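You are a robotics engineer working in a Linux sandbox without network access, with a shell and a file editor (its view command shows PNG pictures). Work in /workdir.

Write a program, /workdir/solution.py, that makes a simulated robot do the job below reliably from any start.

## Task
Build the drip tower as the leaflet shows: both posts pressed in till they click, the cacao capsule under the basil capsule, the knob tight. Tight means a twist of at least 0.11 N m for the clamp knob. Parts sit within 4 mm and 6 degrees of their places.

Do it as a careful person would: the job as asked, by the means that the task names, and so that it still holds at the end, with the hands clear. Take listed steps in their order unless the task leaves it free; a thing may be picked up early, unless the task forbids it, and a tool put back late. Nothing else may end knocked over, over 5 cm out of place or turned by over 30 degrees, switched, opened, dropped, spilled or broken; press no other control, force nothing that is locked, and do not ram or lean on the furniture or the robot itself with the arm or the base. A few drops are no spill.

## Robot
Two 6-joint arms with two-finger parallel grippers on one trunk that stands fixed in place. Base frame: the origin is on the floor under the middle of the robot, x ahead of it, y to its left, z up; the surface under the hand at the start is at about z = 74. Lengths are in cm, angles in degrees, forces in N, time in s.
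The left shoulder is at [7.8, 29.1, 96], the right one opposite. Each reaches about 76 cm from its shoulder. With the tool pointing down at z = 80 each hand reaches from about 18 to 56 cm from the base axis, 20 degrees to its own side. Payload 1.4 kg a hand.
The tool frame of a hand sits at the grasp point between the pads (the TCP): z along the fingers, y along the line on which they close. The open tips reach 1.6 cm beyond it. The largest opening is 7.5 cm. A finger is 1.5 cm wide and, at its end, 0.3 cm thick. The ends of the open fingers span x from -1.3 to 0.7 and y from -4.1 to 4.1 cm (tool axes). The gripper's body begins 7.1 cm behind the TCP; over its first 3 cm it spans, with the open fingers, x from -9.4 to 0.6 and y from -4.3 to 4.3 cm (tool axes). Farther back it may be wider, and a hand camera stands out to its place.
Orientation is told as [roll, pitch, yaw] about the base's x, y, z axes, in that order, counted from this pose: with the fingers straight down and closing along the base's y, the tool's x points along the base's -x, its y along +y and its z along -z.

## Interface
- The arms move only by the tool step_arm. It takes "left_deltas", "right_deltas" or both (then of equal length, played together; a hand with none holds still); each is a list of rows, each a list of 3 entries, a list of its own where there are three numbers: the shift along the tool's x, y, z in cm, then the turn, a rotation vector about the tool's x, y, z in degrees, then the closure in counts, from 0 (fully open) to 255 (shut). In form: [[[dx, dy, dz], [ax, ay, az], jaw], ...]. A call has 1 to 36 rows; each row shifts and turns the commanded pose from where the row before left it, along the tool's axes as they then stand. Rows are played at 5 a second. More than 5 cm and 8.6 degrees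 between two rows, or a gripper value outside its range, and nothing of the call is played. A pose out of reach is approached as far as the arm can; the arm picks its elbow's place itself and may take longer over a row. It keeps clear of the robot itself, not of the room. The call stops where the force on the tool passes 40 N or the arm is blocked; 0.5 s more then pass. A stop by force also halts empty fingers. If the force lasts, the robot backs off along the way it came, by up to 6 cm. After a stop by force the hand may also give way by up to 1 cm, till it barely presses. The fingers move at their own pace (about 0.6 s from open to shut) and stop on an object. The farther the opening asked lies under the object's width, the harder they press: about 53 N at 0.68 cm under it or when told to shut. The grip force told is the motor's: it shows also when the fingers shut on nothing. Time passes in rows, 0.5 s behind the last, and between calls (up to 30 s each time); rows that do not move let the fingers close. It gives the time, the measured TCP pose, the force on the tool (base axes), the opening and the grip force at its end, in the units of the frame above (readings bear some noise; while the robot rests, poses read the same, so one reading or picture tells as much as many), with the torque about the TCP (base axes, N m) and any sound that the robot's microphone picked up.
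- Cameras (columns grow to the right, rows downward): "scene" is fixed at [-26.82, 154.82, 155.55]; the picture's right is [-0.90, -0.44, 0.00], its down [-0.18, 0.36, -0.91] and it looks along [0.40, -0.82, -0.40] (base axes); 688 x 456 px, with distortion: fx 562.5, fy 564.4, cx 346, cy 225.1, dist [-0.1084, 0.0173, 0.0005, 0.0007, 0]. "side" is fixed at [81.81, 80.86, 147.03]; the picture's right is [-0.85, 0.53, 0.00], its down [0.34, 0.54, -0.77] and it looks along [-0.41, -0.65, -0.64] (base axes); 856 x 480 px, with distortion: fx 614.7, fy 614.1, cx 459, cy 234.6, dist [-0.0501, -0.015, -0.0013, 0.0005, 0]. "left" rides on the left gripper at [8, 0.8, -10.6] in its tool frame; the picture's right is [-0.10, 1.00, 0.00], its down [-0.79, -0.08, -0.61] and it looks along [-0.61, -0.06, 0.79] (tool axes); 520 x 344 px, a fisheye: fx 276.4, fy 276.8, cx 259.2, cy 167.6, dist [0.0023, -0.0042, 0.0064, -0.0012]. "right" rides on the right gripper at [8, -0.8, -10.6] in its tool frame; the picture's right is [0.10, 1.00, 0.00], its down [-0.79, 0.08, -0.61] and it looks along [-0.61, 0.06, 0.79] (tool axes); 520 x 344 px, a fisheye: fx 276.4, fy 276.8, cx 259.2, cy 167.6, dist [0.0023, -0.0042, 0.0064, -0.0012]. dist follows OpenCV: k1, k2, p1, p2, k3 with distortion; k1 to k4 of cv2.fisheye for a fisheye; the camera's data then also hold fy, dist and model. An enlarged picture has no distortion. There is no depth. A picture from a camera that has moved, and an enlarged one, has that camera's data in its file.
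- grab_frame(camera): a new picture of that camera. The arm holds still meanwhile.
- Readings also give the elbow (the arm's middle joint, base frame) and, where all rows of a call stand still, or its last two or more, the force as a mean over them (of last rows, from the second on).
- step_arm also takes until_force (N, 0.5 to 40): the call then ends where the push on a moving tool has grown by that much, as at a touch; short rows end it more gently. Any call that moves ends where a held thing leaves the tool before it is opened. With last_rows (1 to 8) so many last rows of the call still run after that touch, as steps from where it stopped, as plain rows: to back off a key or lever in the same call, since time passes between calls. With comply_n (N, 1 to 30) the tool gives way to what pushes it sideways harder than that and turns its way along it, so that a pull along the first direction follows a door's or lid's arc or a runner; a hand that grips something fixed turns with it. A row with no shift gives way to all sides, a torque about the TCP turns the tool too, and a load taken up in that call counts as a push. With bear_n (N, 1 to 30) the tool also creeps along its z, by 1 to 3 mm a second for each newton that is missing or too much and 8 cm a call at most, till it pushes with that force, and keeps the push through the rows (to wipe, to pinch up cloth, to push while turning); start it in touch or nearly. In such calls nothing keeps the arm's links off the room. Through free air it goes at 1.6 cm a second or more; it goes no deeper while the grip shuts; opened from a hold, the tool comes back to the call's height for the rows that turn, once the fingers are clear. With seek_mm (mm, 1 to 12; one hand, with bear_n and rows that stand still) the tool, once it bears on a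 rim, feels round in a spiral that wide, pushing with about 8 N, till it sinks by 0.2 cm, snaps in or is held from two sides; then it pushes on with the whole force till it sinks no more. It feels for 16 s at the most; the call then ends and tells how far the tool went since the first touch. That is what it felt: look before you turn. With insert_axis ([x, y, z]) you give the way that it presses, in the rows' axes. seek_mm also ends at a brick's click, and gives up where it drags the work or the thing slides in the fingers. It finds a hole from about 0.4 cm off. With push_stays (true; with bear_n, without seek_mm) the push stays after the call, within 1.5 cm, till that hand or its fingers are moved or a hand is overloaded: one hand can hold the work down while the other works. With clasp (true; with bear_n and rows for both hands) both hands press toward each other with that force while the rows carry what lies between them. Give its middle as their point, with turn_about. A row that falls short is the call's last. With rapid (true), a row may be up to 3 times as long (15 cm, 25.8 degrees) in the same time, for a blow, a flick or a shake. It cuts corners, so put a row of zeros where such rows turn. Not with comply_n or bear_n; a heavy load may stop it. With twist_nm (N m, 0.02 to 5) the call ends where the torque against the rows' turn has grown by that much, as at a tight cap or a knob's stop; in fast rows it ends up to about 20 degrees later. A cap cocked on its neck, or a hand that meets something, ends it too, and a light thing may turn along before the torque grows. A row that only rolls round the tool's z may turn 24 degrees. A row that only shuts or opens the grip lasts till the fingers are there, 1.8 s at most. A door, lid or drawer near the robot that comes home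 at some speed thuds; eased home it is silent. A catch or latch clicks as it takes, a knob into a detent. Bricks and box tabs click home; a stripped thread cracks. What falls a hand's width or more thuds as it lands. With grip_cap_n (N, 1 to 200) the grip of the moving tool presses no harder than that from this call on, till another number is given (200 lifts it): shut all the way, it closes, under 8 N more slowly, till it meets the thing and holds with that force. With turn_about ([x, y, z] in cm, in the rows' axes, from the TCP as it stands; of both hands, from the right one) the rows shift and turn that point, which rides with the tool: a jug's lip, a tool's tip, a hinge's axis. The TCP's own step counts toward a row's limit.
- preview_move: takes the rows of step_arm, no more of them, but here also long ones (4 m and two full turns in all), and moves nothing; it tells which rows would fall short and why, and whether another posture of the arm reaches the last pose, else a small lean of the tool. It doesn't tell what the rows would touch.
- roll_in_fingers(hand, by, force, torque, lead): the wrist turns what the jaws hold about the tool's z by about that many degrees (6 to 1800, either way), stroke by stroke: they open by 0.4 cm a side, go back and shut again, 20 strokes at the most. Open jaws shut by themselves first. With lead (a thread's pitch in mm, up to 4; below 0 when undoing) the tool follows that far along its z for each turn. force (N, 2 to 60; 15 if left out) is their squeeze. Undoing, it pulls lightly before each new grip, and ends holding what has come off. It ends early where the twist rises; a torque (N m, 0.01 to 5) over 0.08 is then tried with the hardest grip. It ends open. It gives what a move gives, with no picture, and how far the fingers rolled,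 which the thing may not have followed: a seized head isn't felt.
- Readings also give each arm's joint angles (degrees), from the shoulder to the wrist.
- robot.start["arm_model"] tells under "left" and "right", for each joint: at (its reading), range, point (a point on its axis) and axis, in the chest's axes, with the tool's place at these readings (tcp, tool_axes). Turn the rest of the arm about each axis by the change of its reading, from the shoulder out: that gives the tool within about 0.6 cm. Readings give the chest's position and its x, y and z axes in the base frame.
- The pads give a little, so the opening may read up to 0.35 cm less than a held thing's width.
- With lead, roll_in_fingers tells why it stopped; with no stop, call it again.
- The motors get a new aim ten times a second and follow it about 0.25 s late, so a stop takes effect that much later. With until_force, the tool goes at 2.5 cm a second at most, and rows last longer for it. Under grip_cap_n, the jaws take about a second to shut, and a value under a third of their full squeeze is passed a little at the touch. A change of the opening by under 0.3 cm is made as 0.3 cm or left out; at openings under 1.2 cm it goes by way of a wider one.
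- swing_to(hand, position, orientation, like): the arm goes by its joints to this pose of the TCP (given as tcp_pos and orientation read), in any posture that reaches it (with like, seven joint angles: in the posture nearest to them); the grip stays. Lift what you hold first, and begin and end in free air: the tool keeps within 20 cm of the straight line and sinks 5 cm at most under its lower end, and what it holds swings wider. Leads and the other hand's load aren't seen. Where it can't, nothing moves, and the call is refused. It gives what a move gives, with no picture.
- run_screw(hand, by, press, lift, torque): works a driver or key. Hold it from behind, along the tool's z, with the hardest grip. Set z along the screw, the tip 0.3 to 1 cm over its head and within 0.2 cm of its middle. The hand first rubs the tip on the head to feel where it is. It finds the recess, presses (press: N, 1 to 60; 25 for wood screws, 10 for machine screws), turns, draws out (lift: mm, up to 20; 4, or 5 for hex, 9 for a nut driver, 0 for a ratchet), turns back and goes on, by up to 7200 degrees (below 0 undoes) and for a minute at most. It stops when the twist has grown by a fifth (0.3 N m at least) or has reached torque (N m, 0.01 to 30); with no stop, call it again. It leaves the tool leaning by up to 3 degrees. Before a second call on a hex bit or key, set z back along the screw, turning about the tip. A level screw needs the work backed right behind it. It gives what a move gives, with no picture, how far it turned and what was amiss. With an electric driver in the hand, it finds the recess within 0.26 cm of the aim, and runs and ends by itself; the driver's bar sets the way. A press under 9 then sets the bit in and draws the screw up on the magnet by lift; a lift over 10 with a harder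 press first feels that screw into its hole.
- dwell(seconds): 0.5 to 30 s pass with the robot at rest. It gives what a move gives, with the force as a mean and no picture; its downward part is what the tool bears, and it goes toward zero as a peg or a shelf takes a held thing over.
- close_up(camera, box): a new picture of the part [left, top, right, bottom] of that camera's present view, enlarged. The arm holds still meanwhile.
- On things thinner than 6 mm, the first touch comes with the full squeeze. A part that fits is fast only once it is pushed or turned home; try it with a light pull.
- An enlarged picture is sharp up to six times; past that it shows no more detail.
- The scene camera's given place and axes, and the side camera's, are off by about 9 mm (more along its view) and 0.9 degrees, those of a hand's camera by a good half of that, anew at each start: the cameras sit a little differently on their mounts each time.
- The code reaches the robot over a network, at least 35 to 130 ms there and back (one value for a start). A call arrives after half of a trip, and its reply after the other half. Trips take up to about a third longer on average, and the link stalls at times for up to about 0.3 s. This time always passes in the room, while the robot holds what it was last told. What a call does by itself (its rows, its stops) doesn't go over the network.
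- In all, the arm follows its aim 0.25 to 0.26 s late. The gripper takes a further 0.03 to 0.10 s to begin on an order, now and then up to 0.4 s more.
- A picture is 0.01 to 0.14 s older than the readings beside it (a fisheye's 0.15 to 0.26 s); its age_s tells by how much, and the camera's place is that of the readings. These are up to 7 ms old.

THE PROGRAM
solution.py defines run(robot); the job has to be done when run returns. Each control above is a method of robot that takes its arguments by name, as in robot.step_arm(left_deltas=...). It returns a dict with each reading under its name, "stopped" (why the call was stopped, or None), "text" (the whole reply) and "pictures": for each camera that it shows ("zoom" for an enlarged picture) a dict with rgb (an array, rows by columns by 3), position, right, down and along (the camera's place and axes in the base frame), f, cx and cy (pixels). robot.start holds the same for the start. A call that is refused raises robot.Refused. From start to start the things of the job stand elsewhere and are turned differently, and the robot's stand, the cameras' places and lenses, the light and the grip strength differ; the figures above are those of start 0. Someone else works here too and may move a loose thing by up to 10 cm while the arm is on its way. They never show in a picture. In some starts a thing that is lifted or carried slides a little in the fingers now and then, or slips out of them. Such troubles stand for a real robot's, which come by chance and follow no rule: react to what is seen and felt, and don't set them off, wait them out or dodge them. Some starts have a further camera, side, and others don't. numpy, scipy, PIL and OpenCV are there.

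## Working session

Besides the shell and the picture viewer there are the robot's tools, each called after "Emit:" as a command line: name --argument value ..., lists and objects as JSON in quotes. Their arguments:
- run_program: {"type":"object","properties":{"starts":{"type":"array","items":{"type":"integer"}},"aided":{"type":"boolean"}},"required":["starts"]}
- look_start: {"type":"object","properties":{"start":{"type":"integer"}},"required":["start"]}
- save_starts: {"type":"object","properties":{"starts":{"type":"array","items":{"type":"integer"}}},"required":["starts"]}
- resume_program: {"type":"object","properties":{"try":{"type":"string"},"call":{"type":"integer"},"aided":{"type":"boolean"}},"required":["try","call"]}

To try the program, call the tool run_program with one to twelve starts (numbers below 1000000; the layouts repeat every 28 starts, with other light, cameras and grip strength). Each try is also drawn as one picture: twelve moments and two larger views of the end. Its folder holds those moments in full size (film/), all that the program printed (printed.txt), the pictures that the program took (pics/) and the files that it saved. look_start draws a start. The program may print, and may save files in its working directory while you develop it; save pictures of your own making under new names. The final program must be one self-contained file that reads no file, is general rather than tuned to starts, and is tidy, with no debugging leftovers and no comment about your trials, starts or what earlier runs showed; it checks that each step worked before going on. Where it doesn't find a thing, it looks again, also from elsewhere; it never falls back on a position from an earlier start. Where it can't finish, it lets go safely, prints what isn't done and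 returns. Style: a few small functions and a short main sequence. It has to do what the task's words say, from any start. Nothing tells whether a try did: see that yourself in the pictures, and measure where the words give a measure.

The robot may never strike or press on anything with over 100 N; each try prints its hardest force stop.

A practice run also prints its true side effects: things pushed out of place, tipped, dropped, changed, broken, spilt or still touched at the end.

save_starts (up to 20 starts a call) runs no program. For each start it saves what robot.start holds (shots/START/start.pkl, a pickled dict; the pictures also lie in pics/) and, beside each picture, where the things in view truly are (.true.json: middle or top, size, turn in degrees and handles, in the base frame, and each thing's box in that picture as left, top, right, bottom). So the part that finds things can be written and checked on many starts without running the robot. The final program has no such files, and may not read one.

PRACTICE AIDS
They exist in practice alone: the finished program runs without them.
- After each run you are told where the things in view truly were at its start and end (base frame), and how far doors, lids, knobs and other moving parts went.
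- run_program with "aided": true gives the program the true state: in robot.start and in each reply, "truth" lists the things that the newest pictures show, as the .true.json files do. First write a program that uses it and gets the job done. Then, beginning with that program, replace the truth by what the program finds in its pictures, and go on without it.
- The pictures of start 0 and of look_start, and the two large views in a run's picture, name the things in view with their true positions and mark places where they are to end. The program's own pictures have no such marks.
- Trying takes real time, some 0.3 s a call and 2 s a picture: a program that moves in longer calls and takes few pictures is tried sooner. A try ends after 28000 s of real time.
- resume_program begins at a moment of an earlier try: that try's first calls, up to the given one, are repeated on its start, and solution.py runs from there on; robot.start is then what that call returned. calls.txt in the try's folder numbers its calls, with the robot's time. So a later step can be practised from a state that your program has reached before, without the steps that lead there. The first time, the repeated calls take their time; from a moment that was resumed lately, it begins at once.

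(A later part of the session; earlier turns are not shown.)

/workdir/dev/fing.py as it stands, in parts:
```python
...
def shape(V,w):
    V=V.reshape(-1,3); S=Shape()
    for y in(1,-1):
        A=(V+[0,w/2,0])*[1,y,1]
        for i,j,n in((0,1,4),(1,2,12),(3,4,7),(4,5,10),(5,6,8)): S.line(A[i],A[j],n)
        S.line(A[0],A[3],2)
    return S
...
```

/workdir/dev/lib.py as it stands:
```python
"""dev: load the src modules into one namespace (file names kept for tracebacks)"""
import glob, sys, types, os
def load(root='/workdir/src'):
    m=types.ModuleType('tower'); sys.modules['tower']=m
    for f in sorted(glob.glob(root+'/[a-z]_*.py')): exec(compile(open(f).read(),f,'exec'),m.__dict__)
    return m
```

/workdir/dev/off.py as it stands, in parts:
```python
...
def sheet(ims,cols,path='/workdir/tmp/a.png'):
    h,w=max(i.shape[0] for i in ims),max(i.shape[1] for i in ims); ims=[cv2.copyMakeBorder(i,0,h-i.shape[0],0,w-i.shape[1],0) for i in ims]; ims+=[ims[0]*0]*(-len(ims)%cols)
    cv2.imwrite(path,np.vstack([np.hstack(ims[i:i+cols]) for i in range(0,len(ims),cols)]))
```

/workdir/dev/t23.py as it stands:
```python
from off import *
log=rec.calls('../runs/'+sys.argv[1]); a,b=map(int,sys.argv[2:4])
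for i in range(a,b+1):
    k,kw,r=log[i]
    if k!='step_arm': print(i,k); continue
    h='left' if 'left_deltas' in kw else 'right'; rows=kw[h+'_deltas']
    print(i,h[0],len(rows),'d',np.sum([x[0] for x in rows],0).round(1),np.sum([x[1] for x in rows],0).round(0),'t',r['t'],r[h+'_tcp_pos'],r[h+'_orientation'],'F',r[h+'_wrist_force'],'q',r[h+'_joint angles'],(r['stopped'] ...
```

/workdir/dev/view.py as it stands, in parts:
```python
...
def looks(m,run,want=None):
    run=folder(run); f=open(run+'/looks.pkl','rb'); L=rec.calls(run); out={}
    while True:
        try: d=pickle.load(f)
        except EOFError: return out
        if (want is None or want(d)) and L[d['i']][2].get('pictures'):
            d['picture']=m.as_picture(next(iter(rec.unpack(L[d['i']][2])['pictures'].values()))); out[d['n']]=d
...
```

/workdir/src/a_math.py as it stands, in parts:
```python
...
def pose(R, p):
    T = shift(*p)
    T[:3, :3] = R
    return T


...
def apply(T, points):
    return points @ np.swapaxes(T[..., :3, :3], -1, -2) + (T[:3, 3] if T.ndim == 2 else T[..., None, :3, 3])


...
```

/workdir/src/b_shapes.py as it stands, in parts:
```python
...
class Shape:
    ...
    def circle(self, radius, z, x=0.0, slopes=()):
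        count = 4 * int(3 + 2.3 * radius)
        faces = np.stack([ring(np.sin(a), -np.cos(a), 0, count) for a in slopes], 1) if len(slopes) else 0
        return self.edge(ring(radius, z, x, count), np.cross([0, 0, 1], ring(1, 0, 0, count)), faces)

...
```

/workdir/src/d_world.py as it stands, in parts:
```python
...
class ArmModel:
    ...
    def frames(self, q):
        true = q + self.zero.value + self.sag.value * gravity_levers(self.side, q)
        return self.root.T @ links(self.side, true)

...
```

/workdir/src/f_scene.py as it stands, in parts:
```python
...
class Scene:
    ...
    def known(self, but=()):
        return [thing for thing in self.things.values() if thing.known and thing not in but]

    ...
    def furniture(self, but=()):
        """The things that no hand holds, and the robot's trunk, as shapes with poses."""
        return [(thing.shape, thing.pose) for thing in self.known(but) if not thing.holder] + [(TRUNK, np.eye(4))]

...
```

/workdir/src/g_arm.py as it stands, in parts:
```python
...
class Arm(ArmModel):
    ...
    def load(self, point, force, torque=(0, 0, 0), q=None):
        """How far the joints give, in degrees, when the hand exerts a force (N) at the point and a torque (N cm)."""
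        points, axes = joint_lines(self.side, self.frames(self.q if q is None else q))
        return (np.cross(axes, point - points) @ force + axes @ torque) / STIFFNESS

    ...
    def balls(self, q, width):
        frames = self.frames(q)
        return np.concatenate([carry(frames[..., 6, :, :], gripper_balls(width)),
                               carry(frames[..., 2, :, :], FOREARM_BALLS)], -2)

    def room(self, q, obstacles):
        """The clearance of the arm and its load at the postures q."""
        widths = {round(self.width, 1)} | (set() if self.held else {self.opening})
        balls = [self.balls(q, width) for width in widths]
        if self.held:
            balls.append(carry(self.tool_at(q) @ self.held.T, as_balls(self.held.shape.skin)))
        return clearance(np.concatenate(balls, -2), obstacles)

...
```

```bash
cd /workdir; dev/lg 023_start33 640 1090 | grep -v "push\|drop" | cut -c1-150; cd dev; python view.py 023_start33 576 577 580 2>&1 | tail -2
```

```text
 690 missing [] leaning [('rum reservoir', 27)]
 690 advance infusion glass
 690 take infusion glass left tilt35 cost2.1
 693 look left glas:.87/111
 696 look left glas:.95/109
 703 look left glas:.88/98
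 703 held w 5.12 f 25.3 [-.31 -.11 .03 -1.33 1.18 -.05]
 703 insert left infusion glass
 706 line_up left infusion glass
 708 look left arm:.94/90 glas:.85/95 funn:.89/18 post:.92/24
 709 look right arm:1.00/81 glas:.94/76 funn:.83/47
 712 look left arm:.83/92 glas:.84/96 funn:.71/19 post:.87/25 post:.95/19
 713 look right arm:1.00/77 glas:.95/67 funn:.92/40
 716 look left arm:.82/92 glas:.82/96 funn:.84/18 post:.95/24
 717 look right arm:1.00/77 glas:.92/69 funn:.94/40
 724 lowered to -.08 [.02 -.19] true [36.1, -2.1, 89.5] yaw64.0 tilt1 z[86.0, 93.0]
 724 let_go left 5.14
 729 look left arm:.91/89 glas:.73/101 funn:.71/37 post:.90/28 post:1.01/10
 730 look right arm:.99/79 glas:.91/83 funn:.84/47
 730 seated infusion glass True [-.05 -.06 .05] lean .4 yaw 134.6 z 86.01 true [36.1, -2.1, 89.5] yaw64.0 tilt1 z[86.0, 93.0]
 731 advance infusion glass
 731 advance stem filter
 731 take stem filter left tilt25 cost2.0
 735 look left filt:.92/68 rack:.89/53
 738 look left filt:.88/68 rack:.88/75
 745 look left filt:.95/57 rack:.92/71
 745 held w .49 f 22.8 [.12 .03 .12 . -1.2 -.17]
 745 insert left stem filter
 748 line_up left stem filter
 750 look left glas:.86/66 filt:.94/59 base:.88/12 post:.99/24 post:.90/63 arm:.90/78
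 751 look right glas:.95/80 filt:.97/53 arm:.90/43
 754 look left glas:.84/65 filt:.92/59 base:.98/12 post:.96/24 post:.87/57 arm:.90/80
 755 look right glas:.97/78 filt:.90/51 arm:.91/43
 761 look left glas:.85/73 filt:.95/60 base:.98/11 post:.97/24 post:.90/58 arm:.91/78
 762 look right glas:.96/78 filt:.95/51 arm:.92/43
 774 lowered to -.06 [.07 -.09] true [36.2, -2.1, 91.0] yaw-31.0 tilt1 z[87.3, 94.7]
 774 let_go left .50
 779 look left glas:.82/94 filt:.90/27 base:.99/11 funn:.78/30 post:.97/24 post:.88/23 arm:.92/92
 780 look right glas:.92/98 filt:.55/11 funn:.82/25 arm:.91/61
 780 seated stem filter True [-.13 .07 .23] lean .1 yaw 135.0 z 87.57 true [36.2, -2.1, 91.0] yaw-31.0 tilt1 z[87.3, 94.7]
 781 advance stem filter
 781 advance cacao capsule
 781 take cacao capsule right tilt25 cost2.0
 785 look right caps:.91/69
 788 look right caps:.89/69
 794 look right caps:.89/52
 794 held w 4.28 f 14.0 [.13 -.02 .23 .13 -.35 -.02]
 794 insert right cacao capsule
 797 line_up right cacao capsule
 799 look left filt:.98/13 caps:.99/25 glas:.75/58 post:.97/14
 800 look right filt:.92/22 caps:.96/52 glas:.81/75 post:1.01/29 arm:.88/79
 804 look left filt:.97/13 caps:.96/25 glas:.81/53 post:.97/11
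 805 look right filt:.91/18 caps:.94/53 glas:.82/71 post:1.01/25 arm:.89/79
 808 look left filt:.98/13 caps:.97/24 glas:.82/54 post:.97/11
 809 look right filt:.90/18 caps:.93/52 glas:.81/70 post:1.01/25 arm:.88/79
 818 lowered to -.07 [-.16 -.09] true [36.0, -2.2, 93.5] yaw-27.0 tilt1 z[92.4, 94.6]
 818 let_go right 4.28
 823 look left filt:.57/13 caps:.67/42 glas:.82/101 arm:.84/78
 824 look right filt:.78/25 caps:.55/50 base:.77/13 flas:.89/17 funn:.65/32 glas:.82/80 post:.95/23 arm:.89/92
 828 look left filt:.69/18 caps:.58/49 base:.95/13 flas:.82/11 funn:.74/48 glas:.83/96 post:.89/24 post:.92/14 arm:.88/86
 829 look right filt:.81/19 caps:.62/48 base:.99/18 flas:.84/11 funn:.74/44 glas:.88/86 arm:.96/72
 833 look left filt:.00/8 caps:.63/44 funn:.83/48 glas:.89/104 arm:.90/68
 834 look right filt:.90/14 caps:.51/42 funn:.74/45 glas:.80/89 post:1.00/25 arm:.83/84
 834 seated cacao capsule False [.24 -.36 -.14] lean 3.6 yaw .5 z 87.79 true [36.0, -2.1, 88.9] yaw-19.0 tilt1 z[87.8, 90.0]
 834 !! Lost the cacao capsule is not where it was
 834 clear_hands
 836 advance cacao capsule
 837 look left filt:.00/8 caps:.77/43 funn:.83/47 glas:.89/104 arm:.91/66
 838 look right filt:.00/8 caps:.80/43 funn:.77/49 glas:.83/90 post:1.00/25 arm:.83/84
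 838 seated cacao capsule True [.01 -.08 -.16] lean 1.2 yaw -.0 z 87.78 true [36.0, -2.1, 88.9] yaw-19.0 tilt1 z[87.8, 90.0]
 839 advance cacao capsule
 839 advance basil capsule
 839 take basil capsule right tilt25 cost2.3
 843 look right caps:.88/69
 846 look right caps:.91/69
 852 look right caps:.95/54
 852 held w 4.18 f 12.8 [-.13 .02 -.02 -.14 .4 .07]
 852 insert right basil capsule
 855 line_up right basil capsule
 857 look left filt:.35/11 caps:1.00/29 glas:.84/52 caps:.75/26 post:.93/54 arm:.82/19
 858 look right filt:.85/22 caps:.99/54 glas:.78/70 caps:.71/49 post:.91/24 post:1.01/27 arm:.85/86
 862 look left filt:.00/8 caps:.97/28 glas:.86/55 caps:.78/28 post:.93/53 arm:.84/22
 863 look right filt:.91/16 caps:.97/56 glas:.79/70 caps:.71/49 post:1.00/26 arm:.87/82
 869 look left filt:.00/8 caps:.99/28 glas:.86/55 caps:.77/28 post:.92/53 arm:.84/22
 870 look right filt:.89/18 caps:.97/55 glas:.79/70 caps:.69/50 post:1.01/27 arm:.85/83
 876 lowered to .24 [-.04 -.06] true [36.0, -2.2, 93.7] yaw20.0 tilt1 z[92.6, 94.8]
 876 let_go right 4.28
 881 look left filt:.75/11 caps:.83/45 funn:.86/10 glas:.80/101 caps:.24/18 post:1.00/24 arm:.87/88
 882 look right filt:.81/14 caps:.76/60 base:1.01/10 funn:.73/31 glas:.84/80 caps:.62/22 post:.99/24 post:1.01/15 arm:.91/95
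 882 seated basil capsule True [.02 -.06 -.11] lean .3 yaw -.1 z 89.92 true [35.9, -2.1, 91.0] yaw22.0 tilt1 z[89.9, 92.2]
 883 advance basil capsule
 883 advance drip spreader
 883 take drip spreader left tilt20 cost1.8
 887 look left spre:.88/76
 890 look left spre:.11/79
 891 look left spre:.16/78 base:1.01/16
 891 !! Lost the drip spreader is not where it was
 891 clear_hands
 893 advance drip spreader
 893 search drip spreader
 906 missing [] leaning [('rum reservoir', 27)]
 907 advance drip spreader
 907 take drip spreader left tilt25 cost1.7
 910 look left spre:.87/83 base:.98/10
 913 look left spre:.91/89 base:.99/17
 919 look left spre:.87/76 base:.98/38
 919 held w 5.2 f 20.3 [-.05 .08 .09 -.07 .16 -.21]
 919 insert left drip spreader
 922 line_up left drip spreader
 924 look left glas:.84/83 spre:.90/76 caps:.63/12 caps:.55/57 post:.97/24 post:1.01/19 arm:.87/90
 925 look right glas:.87/78 spre:.68/59 filt:.74/10 caps:.59/20 caps:.45/62 post:.99/17 arm:.87/63
 929 look left glas:.81/78 spre:.87/75 caps:.55/53 post:.96/24 post:.98/21 arm:.90/81
 930 look right glas:.86/78 spre:.82/59 filt:.74/10 caps:.58/22 caps:.41/61 post:.94/14 arm:.89/63
 933 look left glas:.80/79 spre:.86/75 caps:.57/54 post:.98/24 post:1.01/19 arm:.87/84
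 934 look right glas:.89/78 spre:.72/59 filt:.73/10 caps:.67/22 caps:.44/62 post:.93/14 arm:.88/63
 937 look left glas:.80/79 spre:.89/75 caps:.60/54 post:.95/24 post:1.02/19 arm:.89/84
 938 look right glas:.85/77 spre:.73/59 filt:.73/10 caps:.60/22 caps:.42/62 post:1.01/13 arm:.88/63
 943 look left glas:.79/79 spre:.87/75 caps:.60/52 post:.95/24 post:1.02/19 arm:.90/83
 944 look right glas:.86/77 spre:.80/60 filt:.74/10 caps:.63/22 caps:.41/61 post:.94/13 arm:.87/63
 953 lowered to -.08 [.01 .08] true [36.0, -2.0, 93.1] yaw-167.0 tilt1 z[92.3, 94.0]
 953 let_go left 5.15
 958 look left glas:.90/44 spre:.91/78 base:.86/11 funn:.76/15 caps:.48/23 post:.94/24 post:1.01/18 arm:.81/96
 959 look right glas:.74/69 spre:.87/72 funn:.41/10 caps:.55/26 caps:.43/40 post:.41/17 arm:.74/92
 959 seated drip spreader True [-.03 -.05 -.01] lean .4 yaw 179.8 z 92.30 true [36.0, -2.0, 93.1] yaw-167.0 tilt1 z[92.3, 94.0]
 960 advance drip spreader
 960 advance large ring arm
 960 set_aside large ring arm
 960 take large ring arm right tilt15 cost1.5
 964 look right arm:.88/150 base:.99/12 rack:.97/23
 967 look right arm:.87/146 rack:.89/15
 974 look right arm:.92/84 rack:.87/32
 974 held w .78 f 36.4 [-.15 .5 .09 -.32 -.13 -3.43]
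 974 put_down right
 977 look right arm:.91/81 base:.89/57 knob:.88/29
 982 lowered to -.08 [.14 -.05] true [41.8, -22.5, 74.8] yaw-180.0 tilt0 z[74.0, 75.6]
 982 let_go right .78
 987 look right arm:.82/154 base:.97/33 knob:.89/16
 988 advance large ring arm
 988 take large ring arm right tilt40 cost3.6
 991 look right arm:.88/149 base:.97/22 knob:.91/15
 994 look right arm:.85/151 base:.97/28 knob:.90/15
 999 !! Stopped stopped in row 4 (right hand): the held thing left the tool; the commanded pose is now the measured one
 999 clear_hands
1001 let_go right .00
1004 advance large ring arm
1004 search large ring arm
1016 missing [] leaning [('rum reservoir', 27), ('basil capsule', 8)]
1017 advance large ring arm
1017 take large ring arm right tilt40 cost6.6
1020 look right arm:.88/148 base:.98/22 knob:.80/15
1023 look right arm:.85/161 base:.98/29 knob:.87/16
1030 look right arm:.84/109 base:.97/20
1030 held w 1.68 f 51.2 [.19 . -.14 .03 -.91 .01]
1030 insert right large ring arm
1033 line_up right large ring arm
1035 look left post:.84/66 arm:.92/52
1036 look right post:.86/27 arm:.73/72
1040 look left post:.84/56 arm:.95/54
1041 look right post:.84/15 arm:.74/70
1046 look left post:.87/57 arm:.95/52
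1047 look right post:.87/15 arm:.74/68
1050 look left post:.86/56 arm:.95/53
1051 look right post:.84/15 arm:.74/66
1059 lowered to .03 [-.03 .04] true [39.1, -2.8, 99.3] yaw170.0 tilt1 z[98.3, 100.2]
1059 let_go right 1.70
1064 look left post:.93/26 arm:.94/109 spre:.80/58
1065 look right post:.92/37 arm:.86/153 arm:1.00/18
1065 seated large ring arm True [.03 .01 .09] lean 1.9 yaw .1 z 98.59 true [39.1, -2.8, 99.2] yaw170.0 tilt2 z[98.1, 100.2]
1066 advance large ring arm
1066 advance clamp knob
1066 take clamp knob right tilt35 cost2.3
1070 look right knob:.77/49
1073 look right knob:.85/49
1080 look right knob:.97/38
1080 held w 3.08 f 30.4 [-.12 .05 -.08 .12 .37 .12]
1080 insert right clamp knob
1083 line_up right clamp knob
1085 look left post:.83/22 knob:.95/26 arm:.83/86
1086 look right post:.86/36 knob:.97/38 arm:.85/83
1090 look left post:.76/23 knob:.87/26 arm:.82/88
```

View /workdir/tmp/a.png

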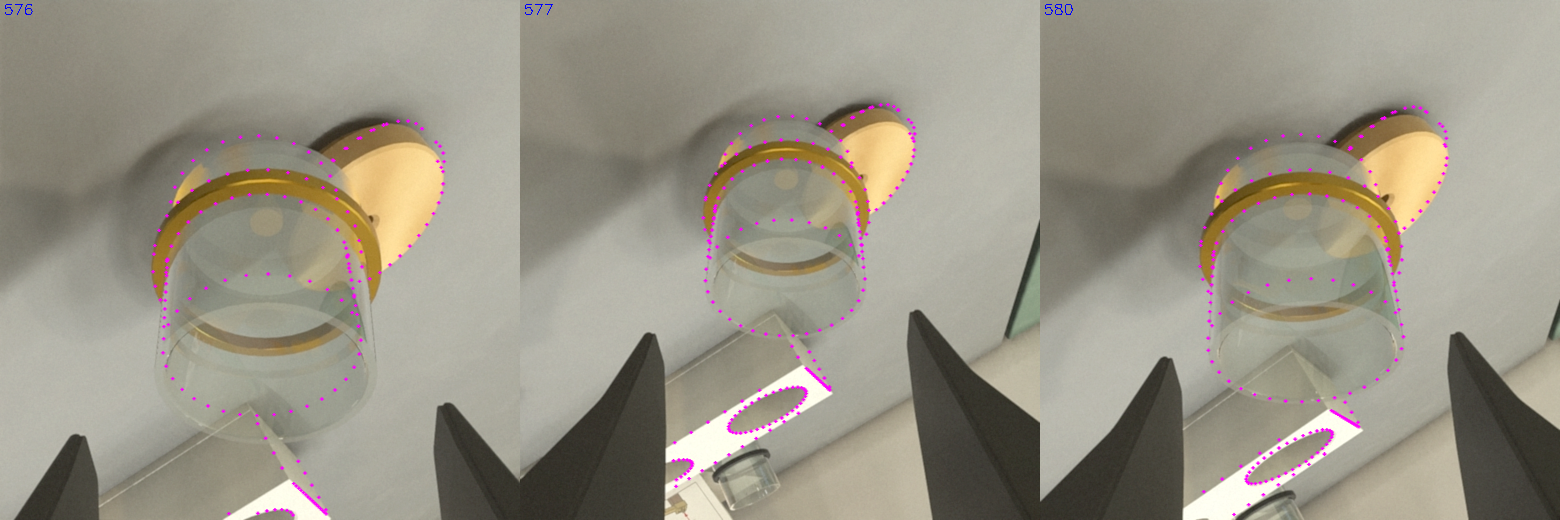

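```bash
cd /workdir; for r in 28 47 40; do echo == $r; dev/lg 023_start$r | grep -v "push\|drop" | grep -B7 -A6 '!! Lost' | cut -c1-150; done
```

```text
== 28
 121 look right arm:.91/152 caps:.51/13 knob:.80/50
 122 advance small flask
 122 set_aside large ring arm
 122 take large ring arm right tilt30 cost6.4
 125 look right arm:.85/161 base:.86/84 caps:.91/21
 128 look right arm:.91/168 base:.86/59 caps:.87/25
 131 TEXT ['the right forearm leant on something, up to 4 N']
 132 !! Lost the large ring arm is not where it was
 132 clear_hands
 134 let_go right .00
 137 advance small flask
 137 search large ring arm
 149 missing [] leaning []
 150 advance small flask
--
 312 held w 2.76 f 51.3 [-.04 .07 .05 .29 .26 -.14]
 312 insert right long post
 315 line_up right long post
 317 look left base:.67/102 post:.92/37 flas:1.00/16
 318 look right base:.00/5 post:1.01/14 funn:.88/15
 319 look left base:.65/101 post:.93/37 flas:.98/16
 320 look right base:.00/5 post:1.00/14 funn:.88/15
 320 !! Lost the tower base is not where it was
 320 clear_hands
 322 put_back right
 325 put_down right
 328 look right post:.99/49 post:.89/90 rack:.98/22
 335 lowered to -.07 [-.04 .1] true [62.7, -6.6, 84.0] yaw-85.0 tilt0 z[76.4, 91.6]
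 335 let_go right 2.76
--
 368 held w 2.76 f 51.3 [-.03 .41 .53 2.18 .16 .02]
 368 insert right long post
 371 line_up right long post
 373 look left base:.66/100 post:.93/37 flas:.97/16
 374 look right base:.00/6 post:.99/12 funn:.91/17
 375 look left base:.67/101 post:.96/37 flas:.96/16
 376 look right base:.00/6 post:.99/12 funn:.89/17
 376 !! Lost the tower base is not where it was
 376 clear_hands
 378 put_back right
 381 put_down right
 384 look right post:.95/44 need:.95/27 post:.86/93 rack:.95/23
 392 lowered to .05 [.19 .21] true [62.7, -6.6, 84.0] yaw-86.0 tilt2 z[76.4, 91.7]
 392 let_go right 2.76
== 47
 94 missing [] leaning []
 94 advance small flask
 94 drag left tower base
 97 look left base:.85/155 arm:.92/38
 114 let_go left 2.80
 119 look left base:.55/164 arm:.85/11
 120 look left base:.54/164 arm:.86/142 arm:.92/12
 120 !! Lost the tower base is not where it was
 120 clear_hands
 122 advance small flask
 122 search tower base
 135 missing [] leaning []
 136 advance small flask
 136 drag right tower base
--
 691 look left spre:.92/20 rack:.81/22
 706 look left spre:.94/45 rack:.82/24
 707 advance drip spreader
 707 take drip spreader left tilt30 cost2.6
 710 look left spre:.91/29 rack:.83/22
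 713 look left spre:.00/6 rack:.81/18
 714 look left spre:.00/8 rack:.84/38
 714 !! Lost the drip spreader is not where it was
 714 clear_hands
 715 let_go left 6.81
 719 advance drip spreader
 719 search drip spreader
 731 missing [] leaning []
 732 advance drip spreader
 732 take drip spreader left tilt30 cost5.4
 735 look left spre:.94/31 rack:.84/21
 738 look left spre:.00/7 rack:.76/17
 739 look left spre:.00/7 rack:.87/45
 739 !! Lost the drip spreader is not where it was
 739 clear_hands
 740 let_go left 6.99
 744 advance drip spreader
 744 search drip spreader
 756 missing [] leaning []
 757 advance drip spreader
== 40
 120 look left flas:.93/102
 121 advance small flask
 121 set_aside large ring arm
 121 take large ring arm right tilt10 cost2.8
 125 look right arm:.86/165
 128 look right arm:.06/161
 129 look right arm:.06/159 caps:.91/29 rack:.97/10
 129 !! Lost the large ring arm is not where it was
 129 clear_hands
 131 advance small flask
 131 search large ring arm
 143 missing [] leaning []
 144 advance small flask
 144 set_aside large ring arm
```

```bash
cd /workdir/dev; cat view.py; python view.py 023_start28 125 128 317 318 2>&1 | tail -2; cp ../tmp/a.png ../tmp/b.png; python view.py 023_start47 119 120 713 714; python t23.py 023_start28 126 134
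```

```text
"""dev: view.py run call.. : overlays the present shapes on the looks at those calls (RAW=1: no overlay; FIT=name: refit first; K scale; C columns)"""
import os,sys,glob,cv2,pickle,numpy as np
import harness as H, lib, rec
def folder(run): return sorted(glob.glob('/workdir/runs/'+run+'*'))[0]
def replay(run,extra=None,src=None,log='/dev/null',looks='/dev/null',at=0,hook=None):
    run=folder(run); m=lib.load(src or run+'/src'); R=rec.Replay(run); S=dict(depth=0,n0=0,t=0,looks=looks)
    if R.start['t']: sc=H.begin(m,R,S)
    if at or not R.start['t']:
        n,f=[c for c in sorted((int(os.path.basename(f).split('_')[1]),f) for f in glob.glob(run+'/ck_*')) if c[0]<=at or not at][-1 if at else 0]
        R.n=n-S['n0']; R.last=R.log[R.n][2]; sc=H.restore(m,f,R)
    H.instrument(m,R,S,open(log,'w'),False)
    if hook: hook(m,sc,lambda:R.n+S['n0'])
    try: exec(open('/workdir/dev/'+extra).read(),{**m.__dict__,'sc':sc,'robot':R,'m':m}) if extra else m.build(sc)
    except (rec.End,m.Trouble) as e: print('replay:',repr(e))
    return m,sc
def looks(m,run,want=None):
    run=folder(run); f=open(run+'/looks.pkl','rb'); L=rec.calls(run); out={}
    while True:
        try: d=pickle.load(f)
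        except EOFError: return out
        if (want is None or want(d)) and L[d['i']][2].get('pictures'):
            d['picture']=m.as_picture(next(iter(rec.unpack(L[d['i']][2])['pictures'].values()))); out[d['n']]=d
def screens(m,d,but):
    s=[(m.SHAPES[n],T,.04) for n,T in d['poses'].items() if n!=but]
    for own,w,T,F in d['arms']: s+=[(m.gripper_shape(round(w,1)),T,.12)]+([] if own else [(m.CAMERA_BOOM,T,.12)]+[(a,b,.12) for a,b in zip(m.LIMBS,F)])
    return s
def draw(m,d,k=1,only=None,raw=False,shape=None):
    p=d['picture']; im=cv2.resize((255*(p.rgb[:,:,::-1]/255)**.8).astype(np.uint8),None,fx=k,fy=k,interpolation=cv2.INTER_CUBIC)
    for n,T in () if raw else d['poses'].items():
        if only and n!=only: continue
        sh=shape or m.SHAPES[n]; P,_=m.visible_edges(p,sh,T,screens(m,d,n)+[(sh,T,-.03)])
        for x,y in p.pixels(m.apply(T,P)): cv2.circle(im,(int((x*k+(k-1)/2)*16),int((y*k+(k-1)/2)*16)),18,(255,0,255),-1,cv2.LINE_AA,4)
    cv2.putText(im,str(d['n']),(3,14),0,.5,(255,0,0)); return im
def sheet(ims,cols,path='/workdir/tmp/a.png'):
    h,w=max(i.shape[0] for i in ims),max(i.shape[1] for i in ims); ims=[cv2.copyMakeBorder(i,0,h-i.shape[0],0,w-i.shape[1],0) for i in ims]; ims+=[ims[0]*0]*(-len(ims)%cols)
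    cv2.imwrite(path,np.vstack([np.hstack(ims[i:i+cols]) for i in range(0,len(ims),cols)]))
if __name__=='__main__':
    m=lib.load(); want=list(map(int,sys.argv[2:])); D=looks(m,sys.argv[1],lambda d:d['n'] in want)
    sheet([draw(m,D[n],float(os.environ.get('K',1)),raw=os.environ.get('RAW')) for n in want if n in D],min(len(D),int(os.environ.get('C',3))))
126 r 4 d [ 0.  -0.3  4.6] [-0.  0.  0.] t 145.6 [54.14, -7.3, 78.07] [1.7, -30.4, 100.5] F [-4.0, -1.5, -0.2] q [20.3, 72.0, 0.0, 36.6, 67.6, 59.7, -79.7]  
127 dwell
128 close_up
129 r 4 d [0.  0.1 1.8] [-0.  0. -0.] t 148.1 [54.22, -6.57, 76.72] [1.2, -30.1, 101.2] F [5.4, 0.8, -0.3] q [21.1, 73.8, 0.0, 36.1, 65.7, 60.1, -79.3]  
130 r 4 d [-0.   0.3  1.2] [-1. -0.  1.] t 149.5 [54.5, -5.92, 76.56] [0.0, -30.4, 101.6] F [2.8, 0.4, 1.0] q [21.6, 73.9, 0.0, 36.3, 64.0, 60.1, -78.5]  
131 r 2 d [0. 0. 0.] [0. 0. 0.] t 151.7 [54.47, -5.86, 76.58] [0.3, -30.5, 101.2] F [-2.0, -0.6, 1.6] q [21.6, 74.0, 0.0, 36.0, 64.3, 60.0, -78.1]  ['the right forearm leant on something, up to 4 N']
132 r 2 d [0. 0. 0.] [0. 0. 0.] t 152.6 [54.47, -5.86, 76.58] [0.3, -30.5, 101.2] F [-1.4, -1.2, 1.6] q [21.6, 74.0, 0.0, 36.0, 64.2, 60.0, -78.1]  
133 dwell
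134 dwell
```

View /workdir/tmp/b.png

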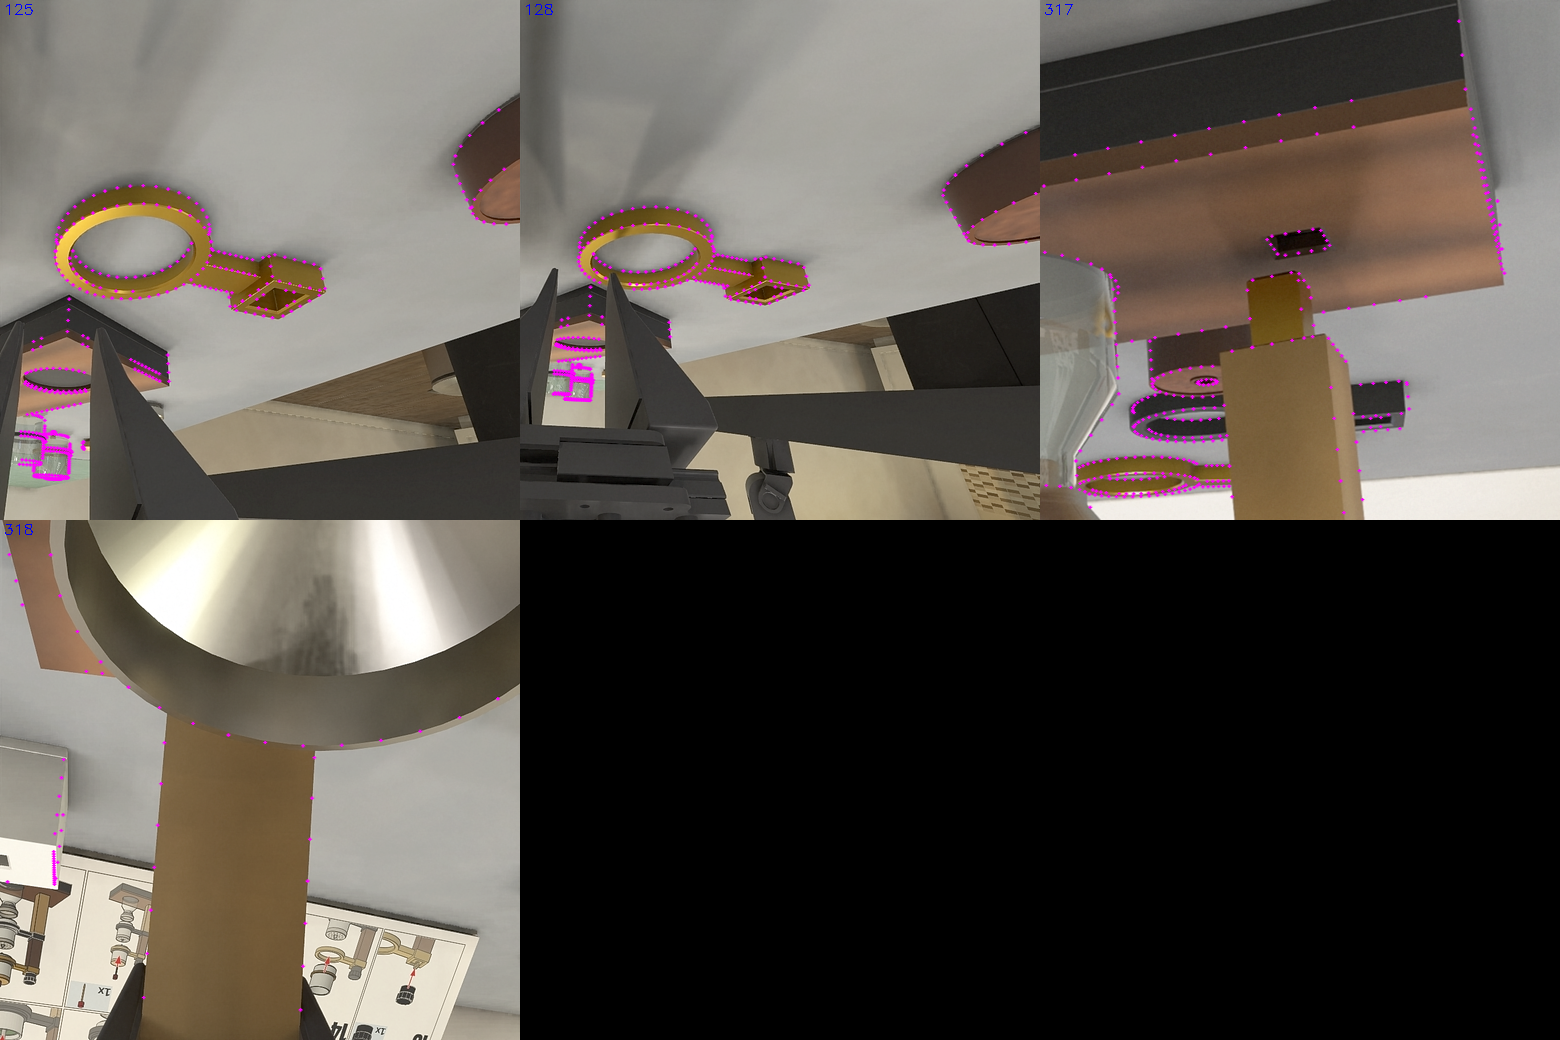

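View /workdir/tmp/a.png

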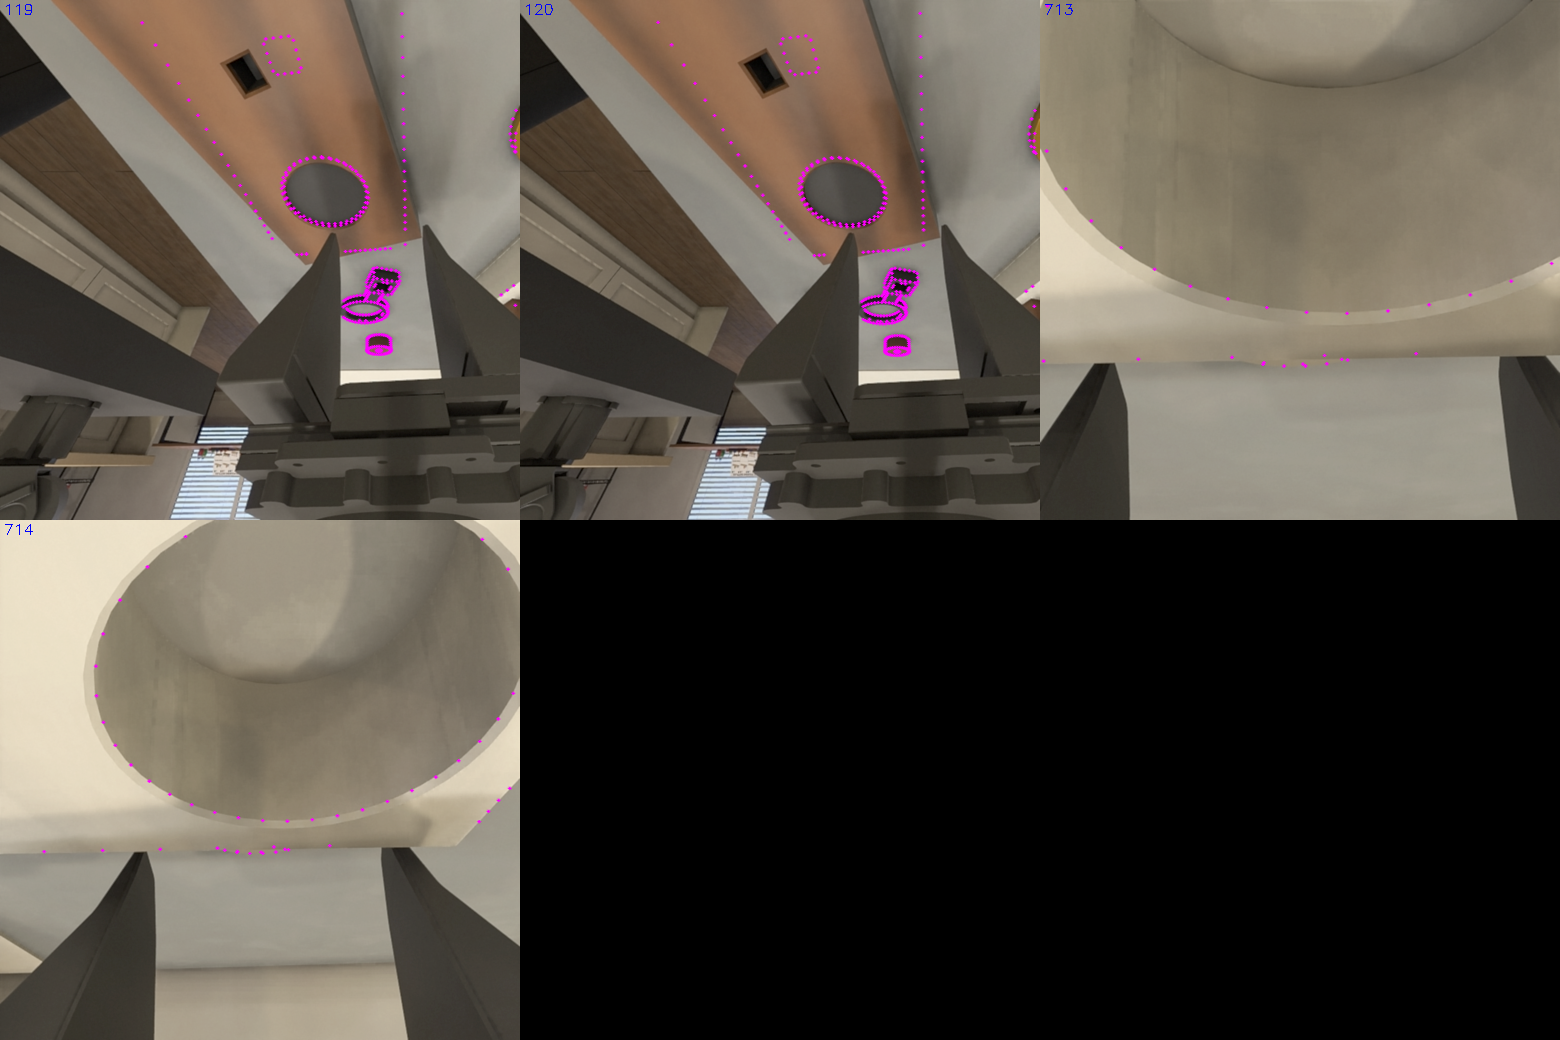

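```bash
cd /workdir/dev; cat > t24.py <<'E'
from off import *
import harness as H
# wrist model drawn over the side and scene pictures of some starts
ims=[]
for n,cam in [(0,'side'),(0,'scene')]+[(n,'side') for n in range(1,20) if glob.glob(f'/workdir/shots/{n}/pics/*side.png')][:2]:
    st=pickle.load(open(f'/workdir/shots/{n}/start.pkl','rb')); d=st['pictures'][cam]
    class R: start=st
    sc=Scene(); arms=[Arm(R,sc,k) for k in('left','right')]
    C=pose(np.c_[d['right'],d['down'],d['along']],d['position']); K=np.array([[d['f'],0,d['cx']],[0,d.get('fy',d['f']),d['cy']],[0,0,1]])
    def px(P): return cv2.projectPoints(apply(inv(C),P),np.zeros(3),np.zeros(3),K,np.array(d['dist'],float))[0][:,0]
    a=arms[0]; k=4; im=cv2.resize(np.asarray(d['rgb'])[:,:,::-1],None,fx=k,fy=k,interpolation=cv2.INTER_CUBIC); im=(255*(im/255)**.6).astype(np.uint8)
    B=a.balls(a.q,7.5); B=B[B[:,3]>3]
    for p,b in zip(px(B[:,:3]),B): cv2.circle(im,tuple((p*k).astype(int)),int(k*b[3]*d['f']/norm(b[:3]-C[:3,3])),(255,0,255),1)
    for p in px(a.frames(a.q)[:,:3,3]): cv2.circle(im,tuple((p*k).astype(int)),4,(0,255,0),-1)
    c=(px(a.frames(a.q)[4:5,:3,3])[0]*k).astype(int); y=max(c[1]-300,0); x=max(c[0]-350,0); ims.append(im[y:y+650,x:x+700])
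sheet(ims,2)
sc=pickle.load(open(glob.glob('../runs/023_start28/ck_122_*')[0],'rb')); a=sc.arms[1]
q=np.array([21.6, 74.0, 36.0, 64.3, 60.0, -78.1]); F=a.frames(q); print(F[:,:3,3])
for t in sc.known():
    S=apply(t.pose,t.shape.skin)
    for j in (3,4):
        d=norm(S-F[j,:3,3],axis=1)
        if d.min()<12: print(t.name,j,d.min().round(1),apply(inv(F[j]),S[d.argmin()]))
print(a.room(q,sc.furniture([sc[LARGE_ARM]])))
E
python t24.py
```

```text
[[  6.08 -30.71  96.14]
 [  7.94 -29.98  96.17]
 [ 31.54 -20.66 103.45]
 [ 54.87 -11.47 100.67]
 [ 55.81 -11.12  93.33]
 [ 55.81 -11.12  93.33]
 [ 55.38  -6.57  76.75]]
long post 4 7.8 [-7.29 -1.53  2.26]
short post 4 9.2 [-5.43 -6.89  2.83]
1.0659324702147899
```

View /workdir/tmp/a.png

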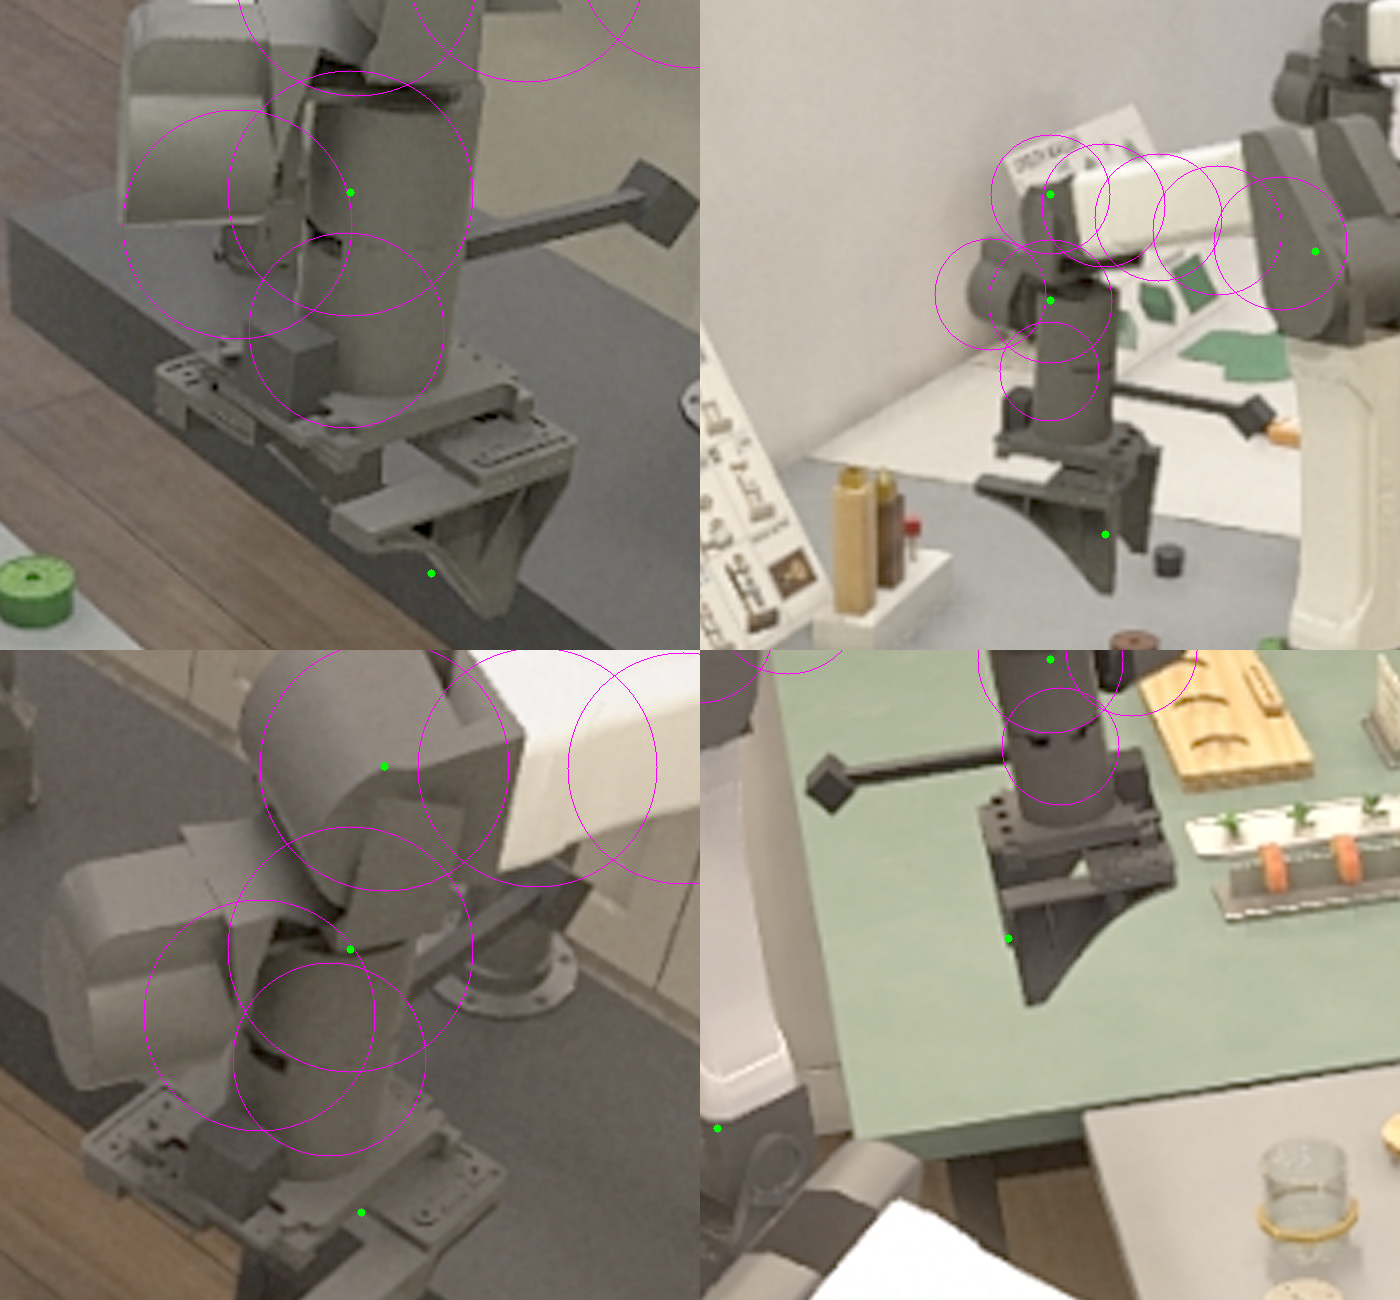

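```bash
cd /workdir/dev; cat t18.py; cat > t25.py <<'E'
import re,glob,sys,collections,pickle,numpy as np
S=collections.defaultdict(list)
for run in sum([glob.glob(f'../runs/{r}*') for r in sys.argv[1:]],[]):
    f=open(run+'/looks.pkl','rb')
    while True:
        try: d=pickle.load(f)
        except EOFError: break
        for i,(n,(s,c)) in enumerate(d['fits'].items()):
            if i<1 and c>=10: S[n,n in d['held']].append(s)
for k in sorted(S):
    v=np.array(S[k]); print(k,len(v),np.percentile(v,[1,5,25,50]).round(2),np.sort(v[v<.7]).round(2)[:22])
E
python t25.py 023_ 022_start1[134]
```

```text
"""score percentiles of close looks per part"""
from off import *
import collections
S=collections.defaultdict(list)
for f in [f for r in sys.argv[1:] for f in glob.glob(f'../runs/{r}*/looks.pkl')]:
    f=open(f,'rb')
    while True:
        try: d=pickle.load(f)
        except EOFError: break
        for k,(n,(s,c)) in enumerate(d['fits'].items()):
            if k<2 and c>=25 and norm(d['poses'].get(n,np.eye(4)*99)[:3,3])<30: S[n,n in d['held']].append(s)
for k in sorted(S): print(k,len(S[k]),np.percentile(S[k],[0,3,10,50]))
('basil capsule', False) 74 [0.2  0.29 0.86 0.91] [0.2  0.2  0.27 0.28 0.3  0.33 0.44 0.58 0.58 0.58 0.58 0.61 0.61]
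('basil capsule', True) 14 [0.89 0.9  0.91 0.95] []
('cacao capsule', False) 43 [0.23 0.28 0.87 0.92] [0.2  0.27 0.28 0.3  0.33]
('cacao capsule', True) 10 [0.88 0.88 0.91 0.94] []
('clamp knob', False) 78 [0.41 0.47 0.76 0.81] [0.35 0.43 0.46 0.47 0.47 0.48 0.49 0.5  0.51 0.51 0.51 0.53 0.54 0.56
 0.58 0.6 ]
('clamp knob', True) 12 [0.89 0.91 0.95 0.96] []
('drip funnel', False) 20 [0.69 0.7  0.75 0.76] [0.69]
('drip funnel', True) 10 [0.81 0.81 0.83 0.87] []
('drip spreader', False) 143 [0.11 0.12 0.29 0.68] [0.05 0.11 0.11 0.11 0.11 0.12 0.12 0.12 0.12 0.12 0.12 0.14 0.14 0.14
 0.14 0.14 0.15 0.15 0.15 0.16 0.16 0.16]
('drip spreader', True) 12 [0.81 0.84 0.89 0.91] []
('funnel rack', False) 17 [0.   0.   0.02 0.02] [0.   0.   0.   0.01 0.02 0.02 0.02 0.02 0.02 0.03 0.04 0.04 0.12 0.32
 0.46 0.48 0.49]
('infusion glass', False) 244 [0.21 0.37 0.76 0.84] [0.19 0.19 0.19 0.23 0.29 0.31 0.32 0.33 0.33 0.33 0.33 0.35 0.37 0.38
 0.38 0.38 0.39 0.39 0.39 0.39 0.39 0.39]
('infusion glass', True) 10 [0.82 0.83 0.85 0.87] []
('large ring arm', False) 195 [0.05 0.26 0.82 0.88] [0.03 0.04 0.05 0.06 0.06 0.09 0.13 0.21 0.23 0.25 0.26 0.26 0.29 0.3
 0.3  0.43 0.43 0.43 0.43 0.48 0.5  0.51]
('large ring arm', True) 32 [0.64 0.64 0.72 0.85] [0.64 0.64 0.64 0.66 0.67 0.68 0.7 ]
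('long post', False) 175 [0.57 0.64 0.78 0.85] [0.49 0.55 0.58 0.58 0.59 0.59 0.62 0.62 0.63 0.64 0.65 0.66 0.66 0.68
 0.68 0.7  0.7 ]
('long post', True) 14 [0.87 0.88 0.93 0.96] []
('post rack', False) 43 [0.31 0.4  0.73 0.82] [0.28 0.34 0.39 0.45 0.5  0.65 0.68]
('reservoir lid', False) 148 [0.26 0.29 0.8  0.88] [0.18 0.25 0.27 0.27 0.28 0.29 0.29 0.29 0.3  0.3  0.3  0.31 0.31 0.31
 0.31 0.33 0.33 0.33 0.35 0.35 0.37 0.38]
('reservoir lid', True) 10 [0.8  0.81 0.83 0.87] []
('rum reservoir', False) 158 [0.06 0.08 0.45 0.84] [0.05 0.06 0.07 0.08 0.08 0.08 0.08 0.08 0.08 0.08 0.14 0.14 0.14 0.16
 0.16 0.16 0.17 0.17 0.17 0.17 0.18 0.19]
('rum reservoir', True) 11 [0.56 0.63 0.78 0.8 ] [0.54]
('short post', False) 214 [0.71 0.77 0.85 0.89] [0.32]
('short post', True) 12 [0.87 0.87 0.89 0.9 ] []
('small flask', False) 112 [0.31 0.4  0.79 0.89] [0.23 0.31 0.32 0.33 0.33 0.4  0.4  0.66 0.7 ]
('small flask', True) 16 [0.64 0.69 0.79 0.83] [0.63]
('small ring arm', False) 136 [0.07 0.37 0.85 0.89] [0.05 0.06 0.08 0.09 0.27 0.27 0.35 0.38 0.41 0.41 0.43 0.43 0.44 0.44
 0.64 0.66]
('small ring arm', True) 23 [0.7  0.7  0.77 0.86] [0.69]
('stem filter', False) 204 [0.2  0.44 0.81 0.9 ] [0.16 0.17 0.2  0.2  0.2  0.25 0.26 0.28 0.33 0.35 0.43 0.46 0.46 0.46
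 0.48 0.48 0.48 0.5  0.52 0.53 0.57 0.57]
('stem filter', True) 12 [0.92 0.92 0.93 0.95] []
('tower base', False) 459 [0.18 0.32 0.78 0.83] [0.13 0.14 0.17 0.17 0.18 0.18 0.18 0.19 0.19 0.21 0.22 0.23 0.23 0.24
 0.25 0.25 0.25 0.26 0.26 0.26 0.27 0.3 ]
('valve needle', False) 20 [0.83 0.86 0.94 0.96] []
('valve needle', True) 10 [0.97 0.97 0.98 1.  ] []
```

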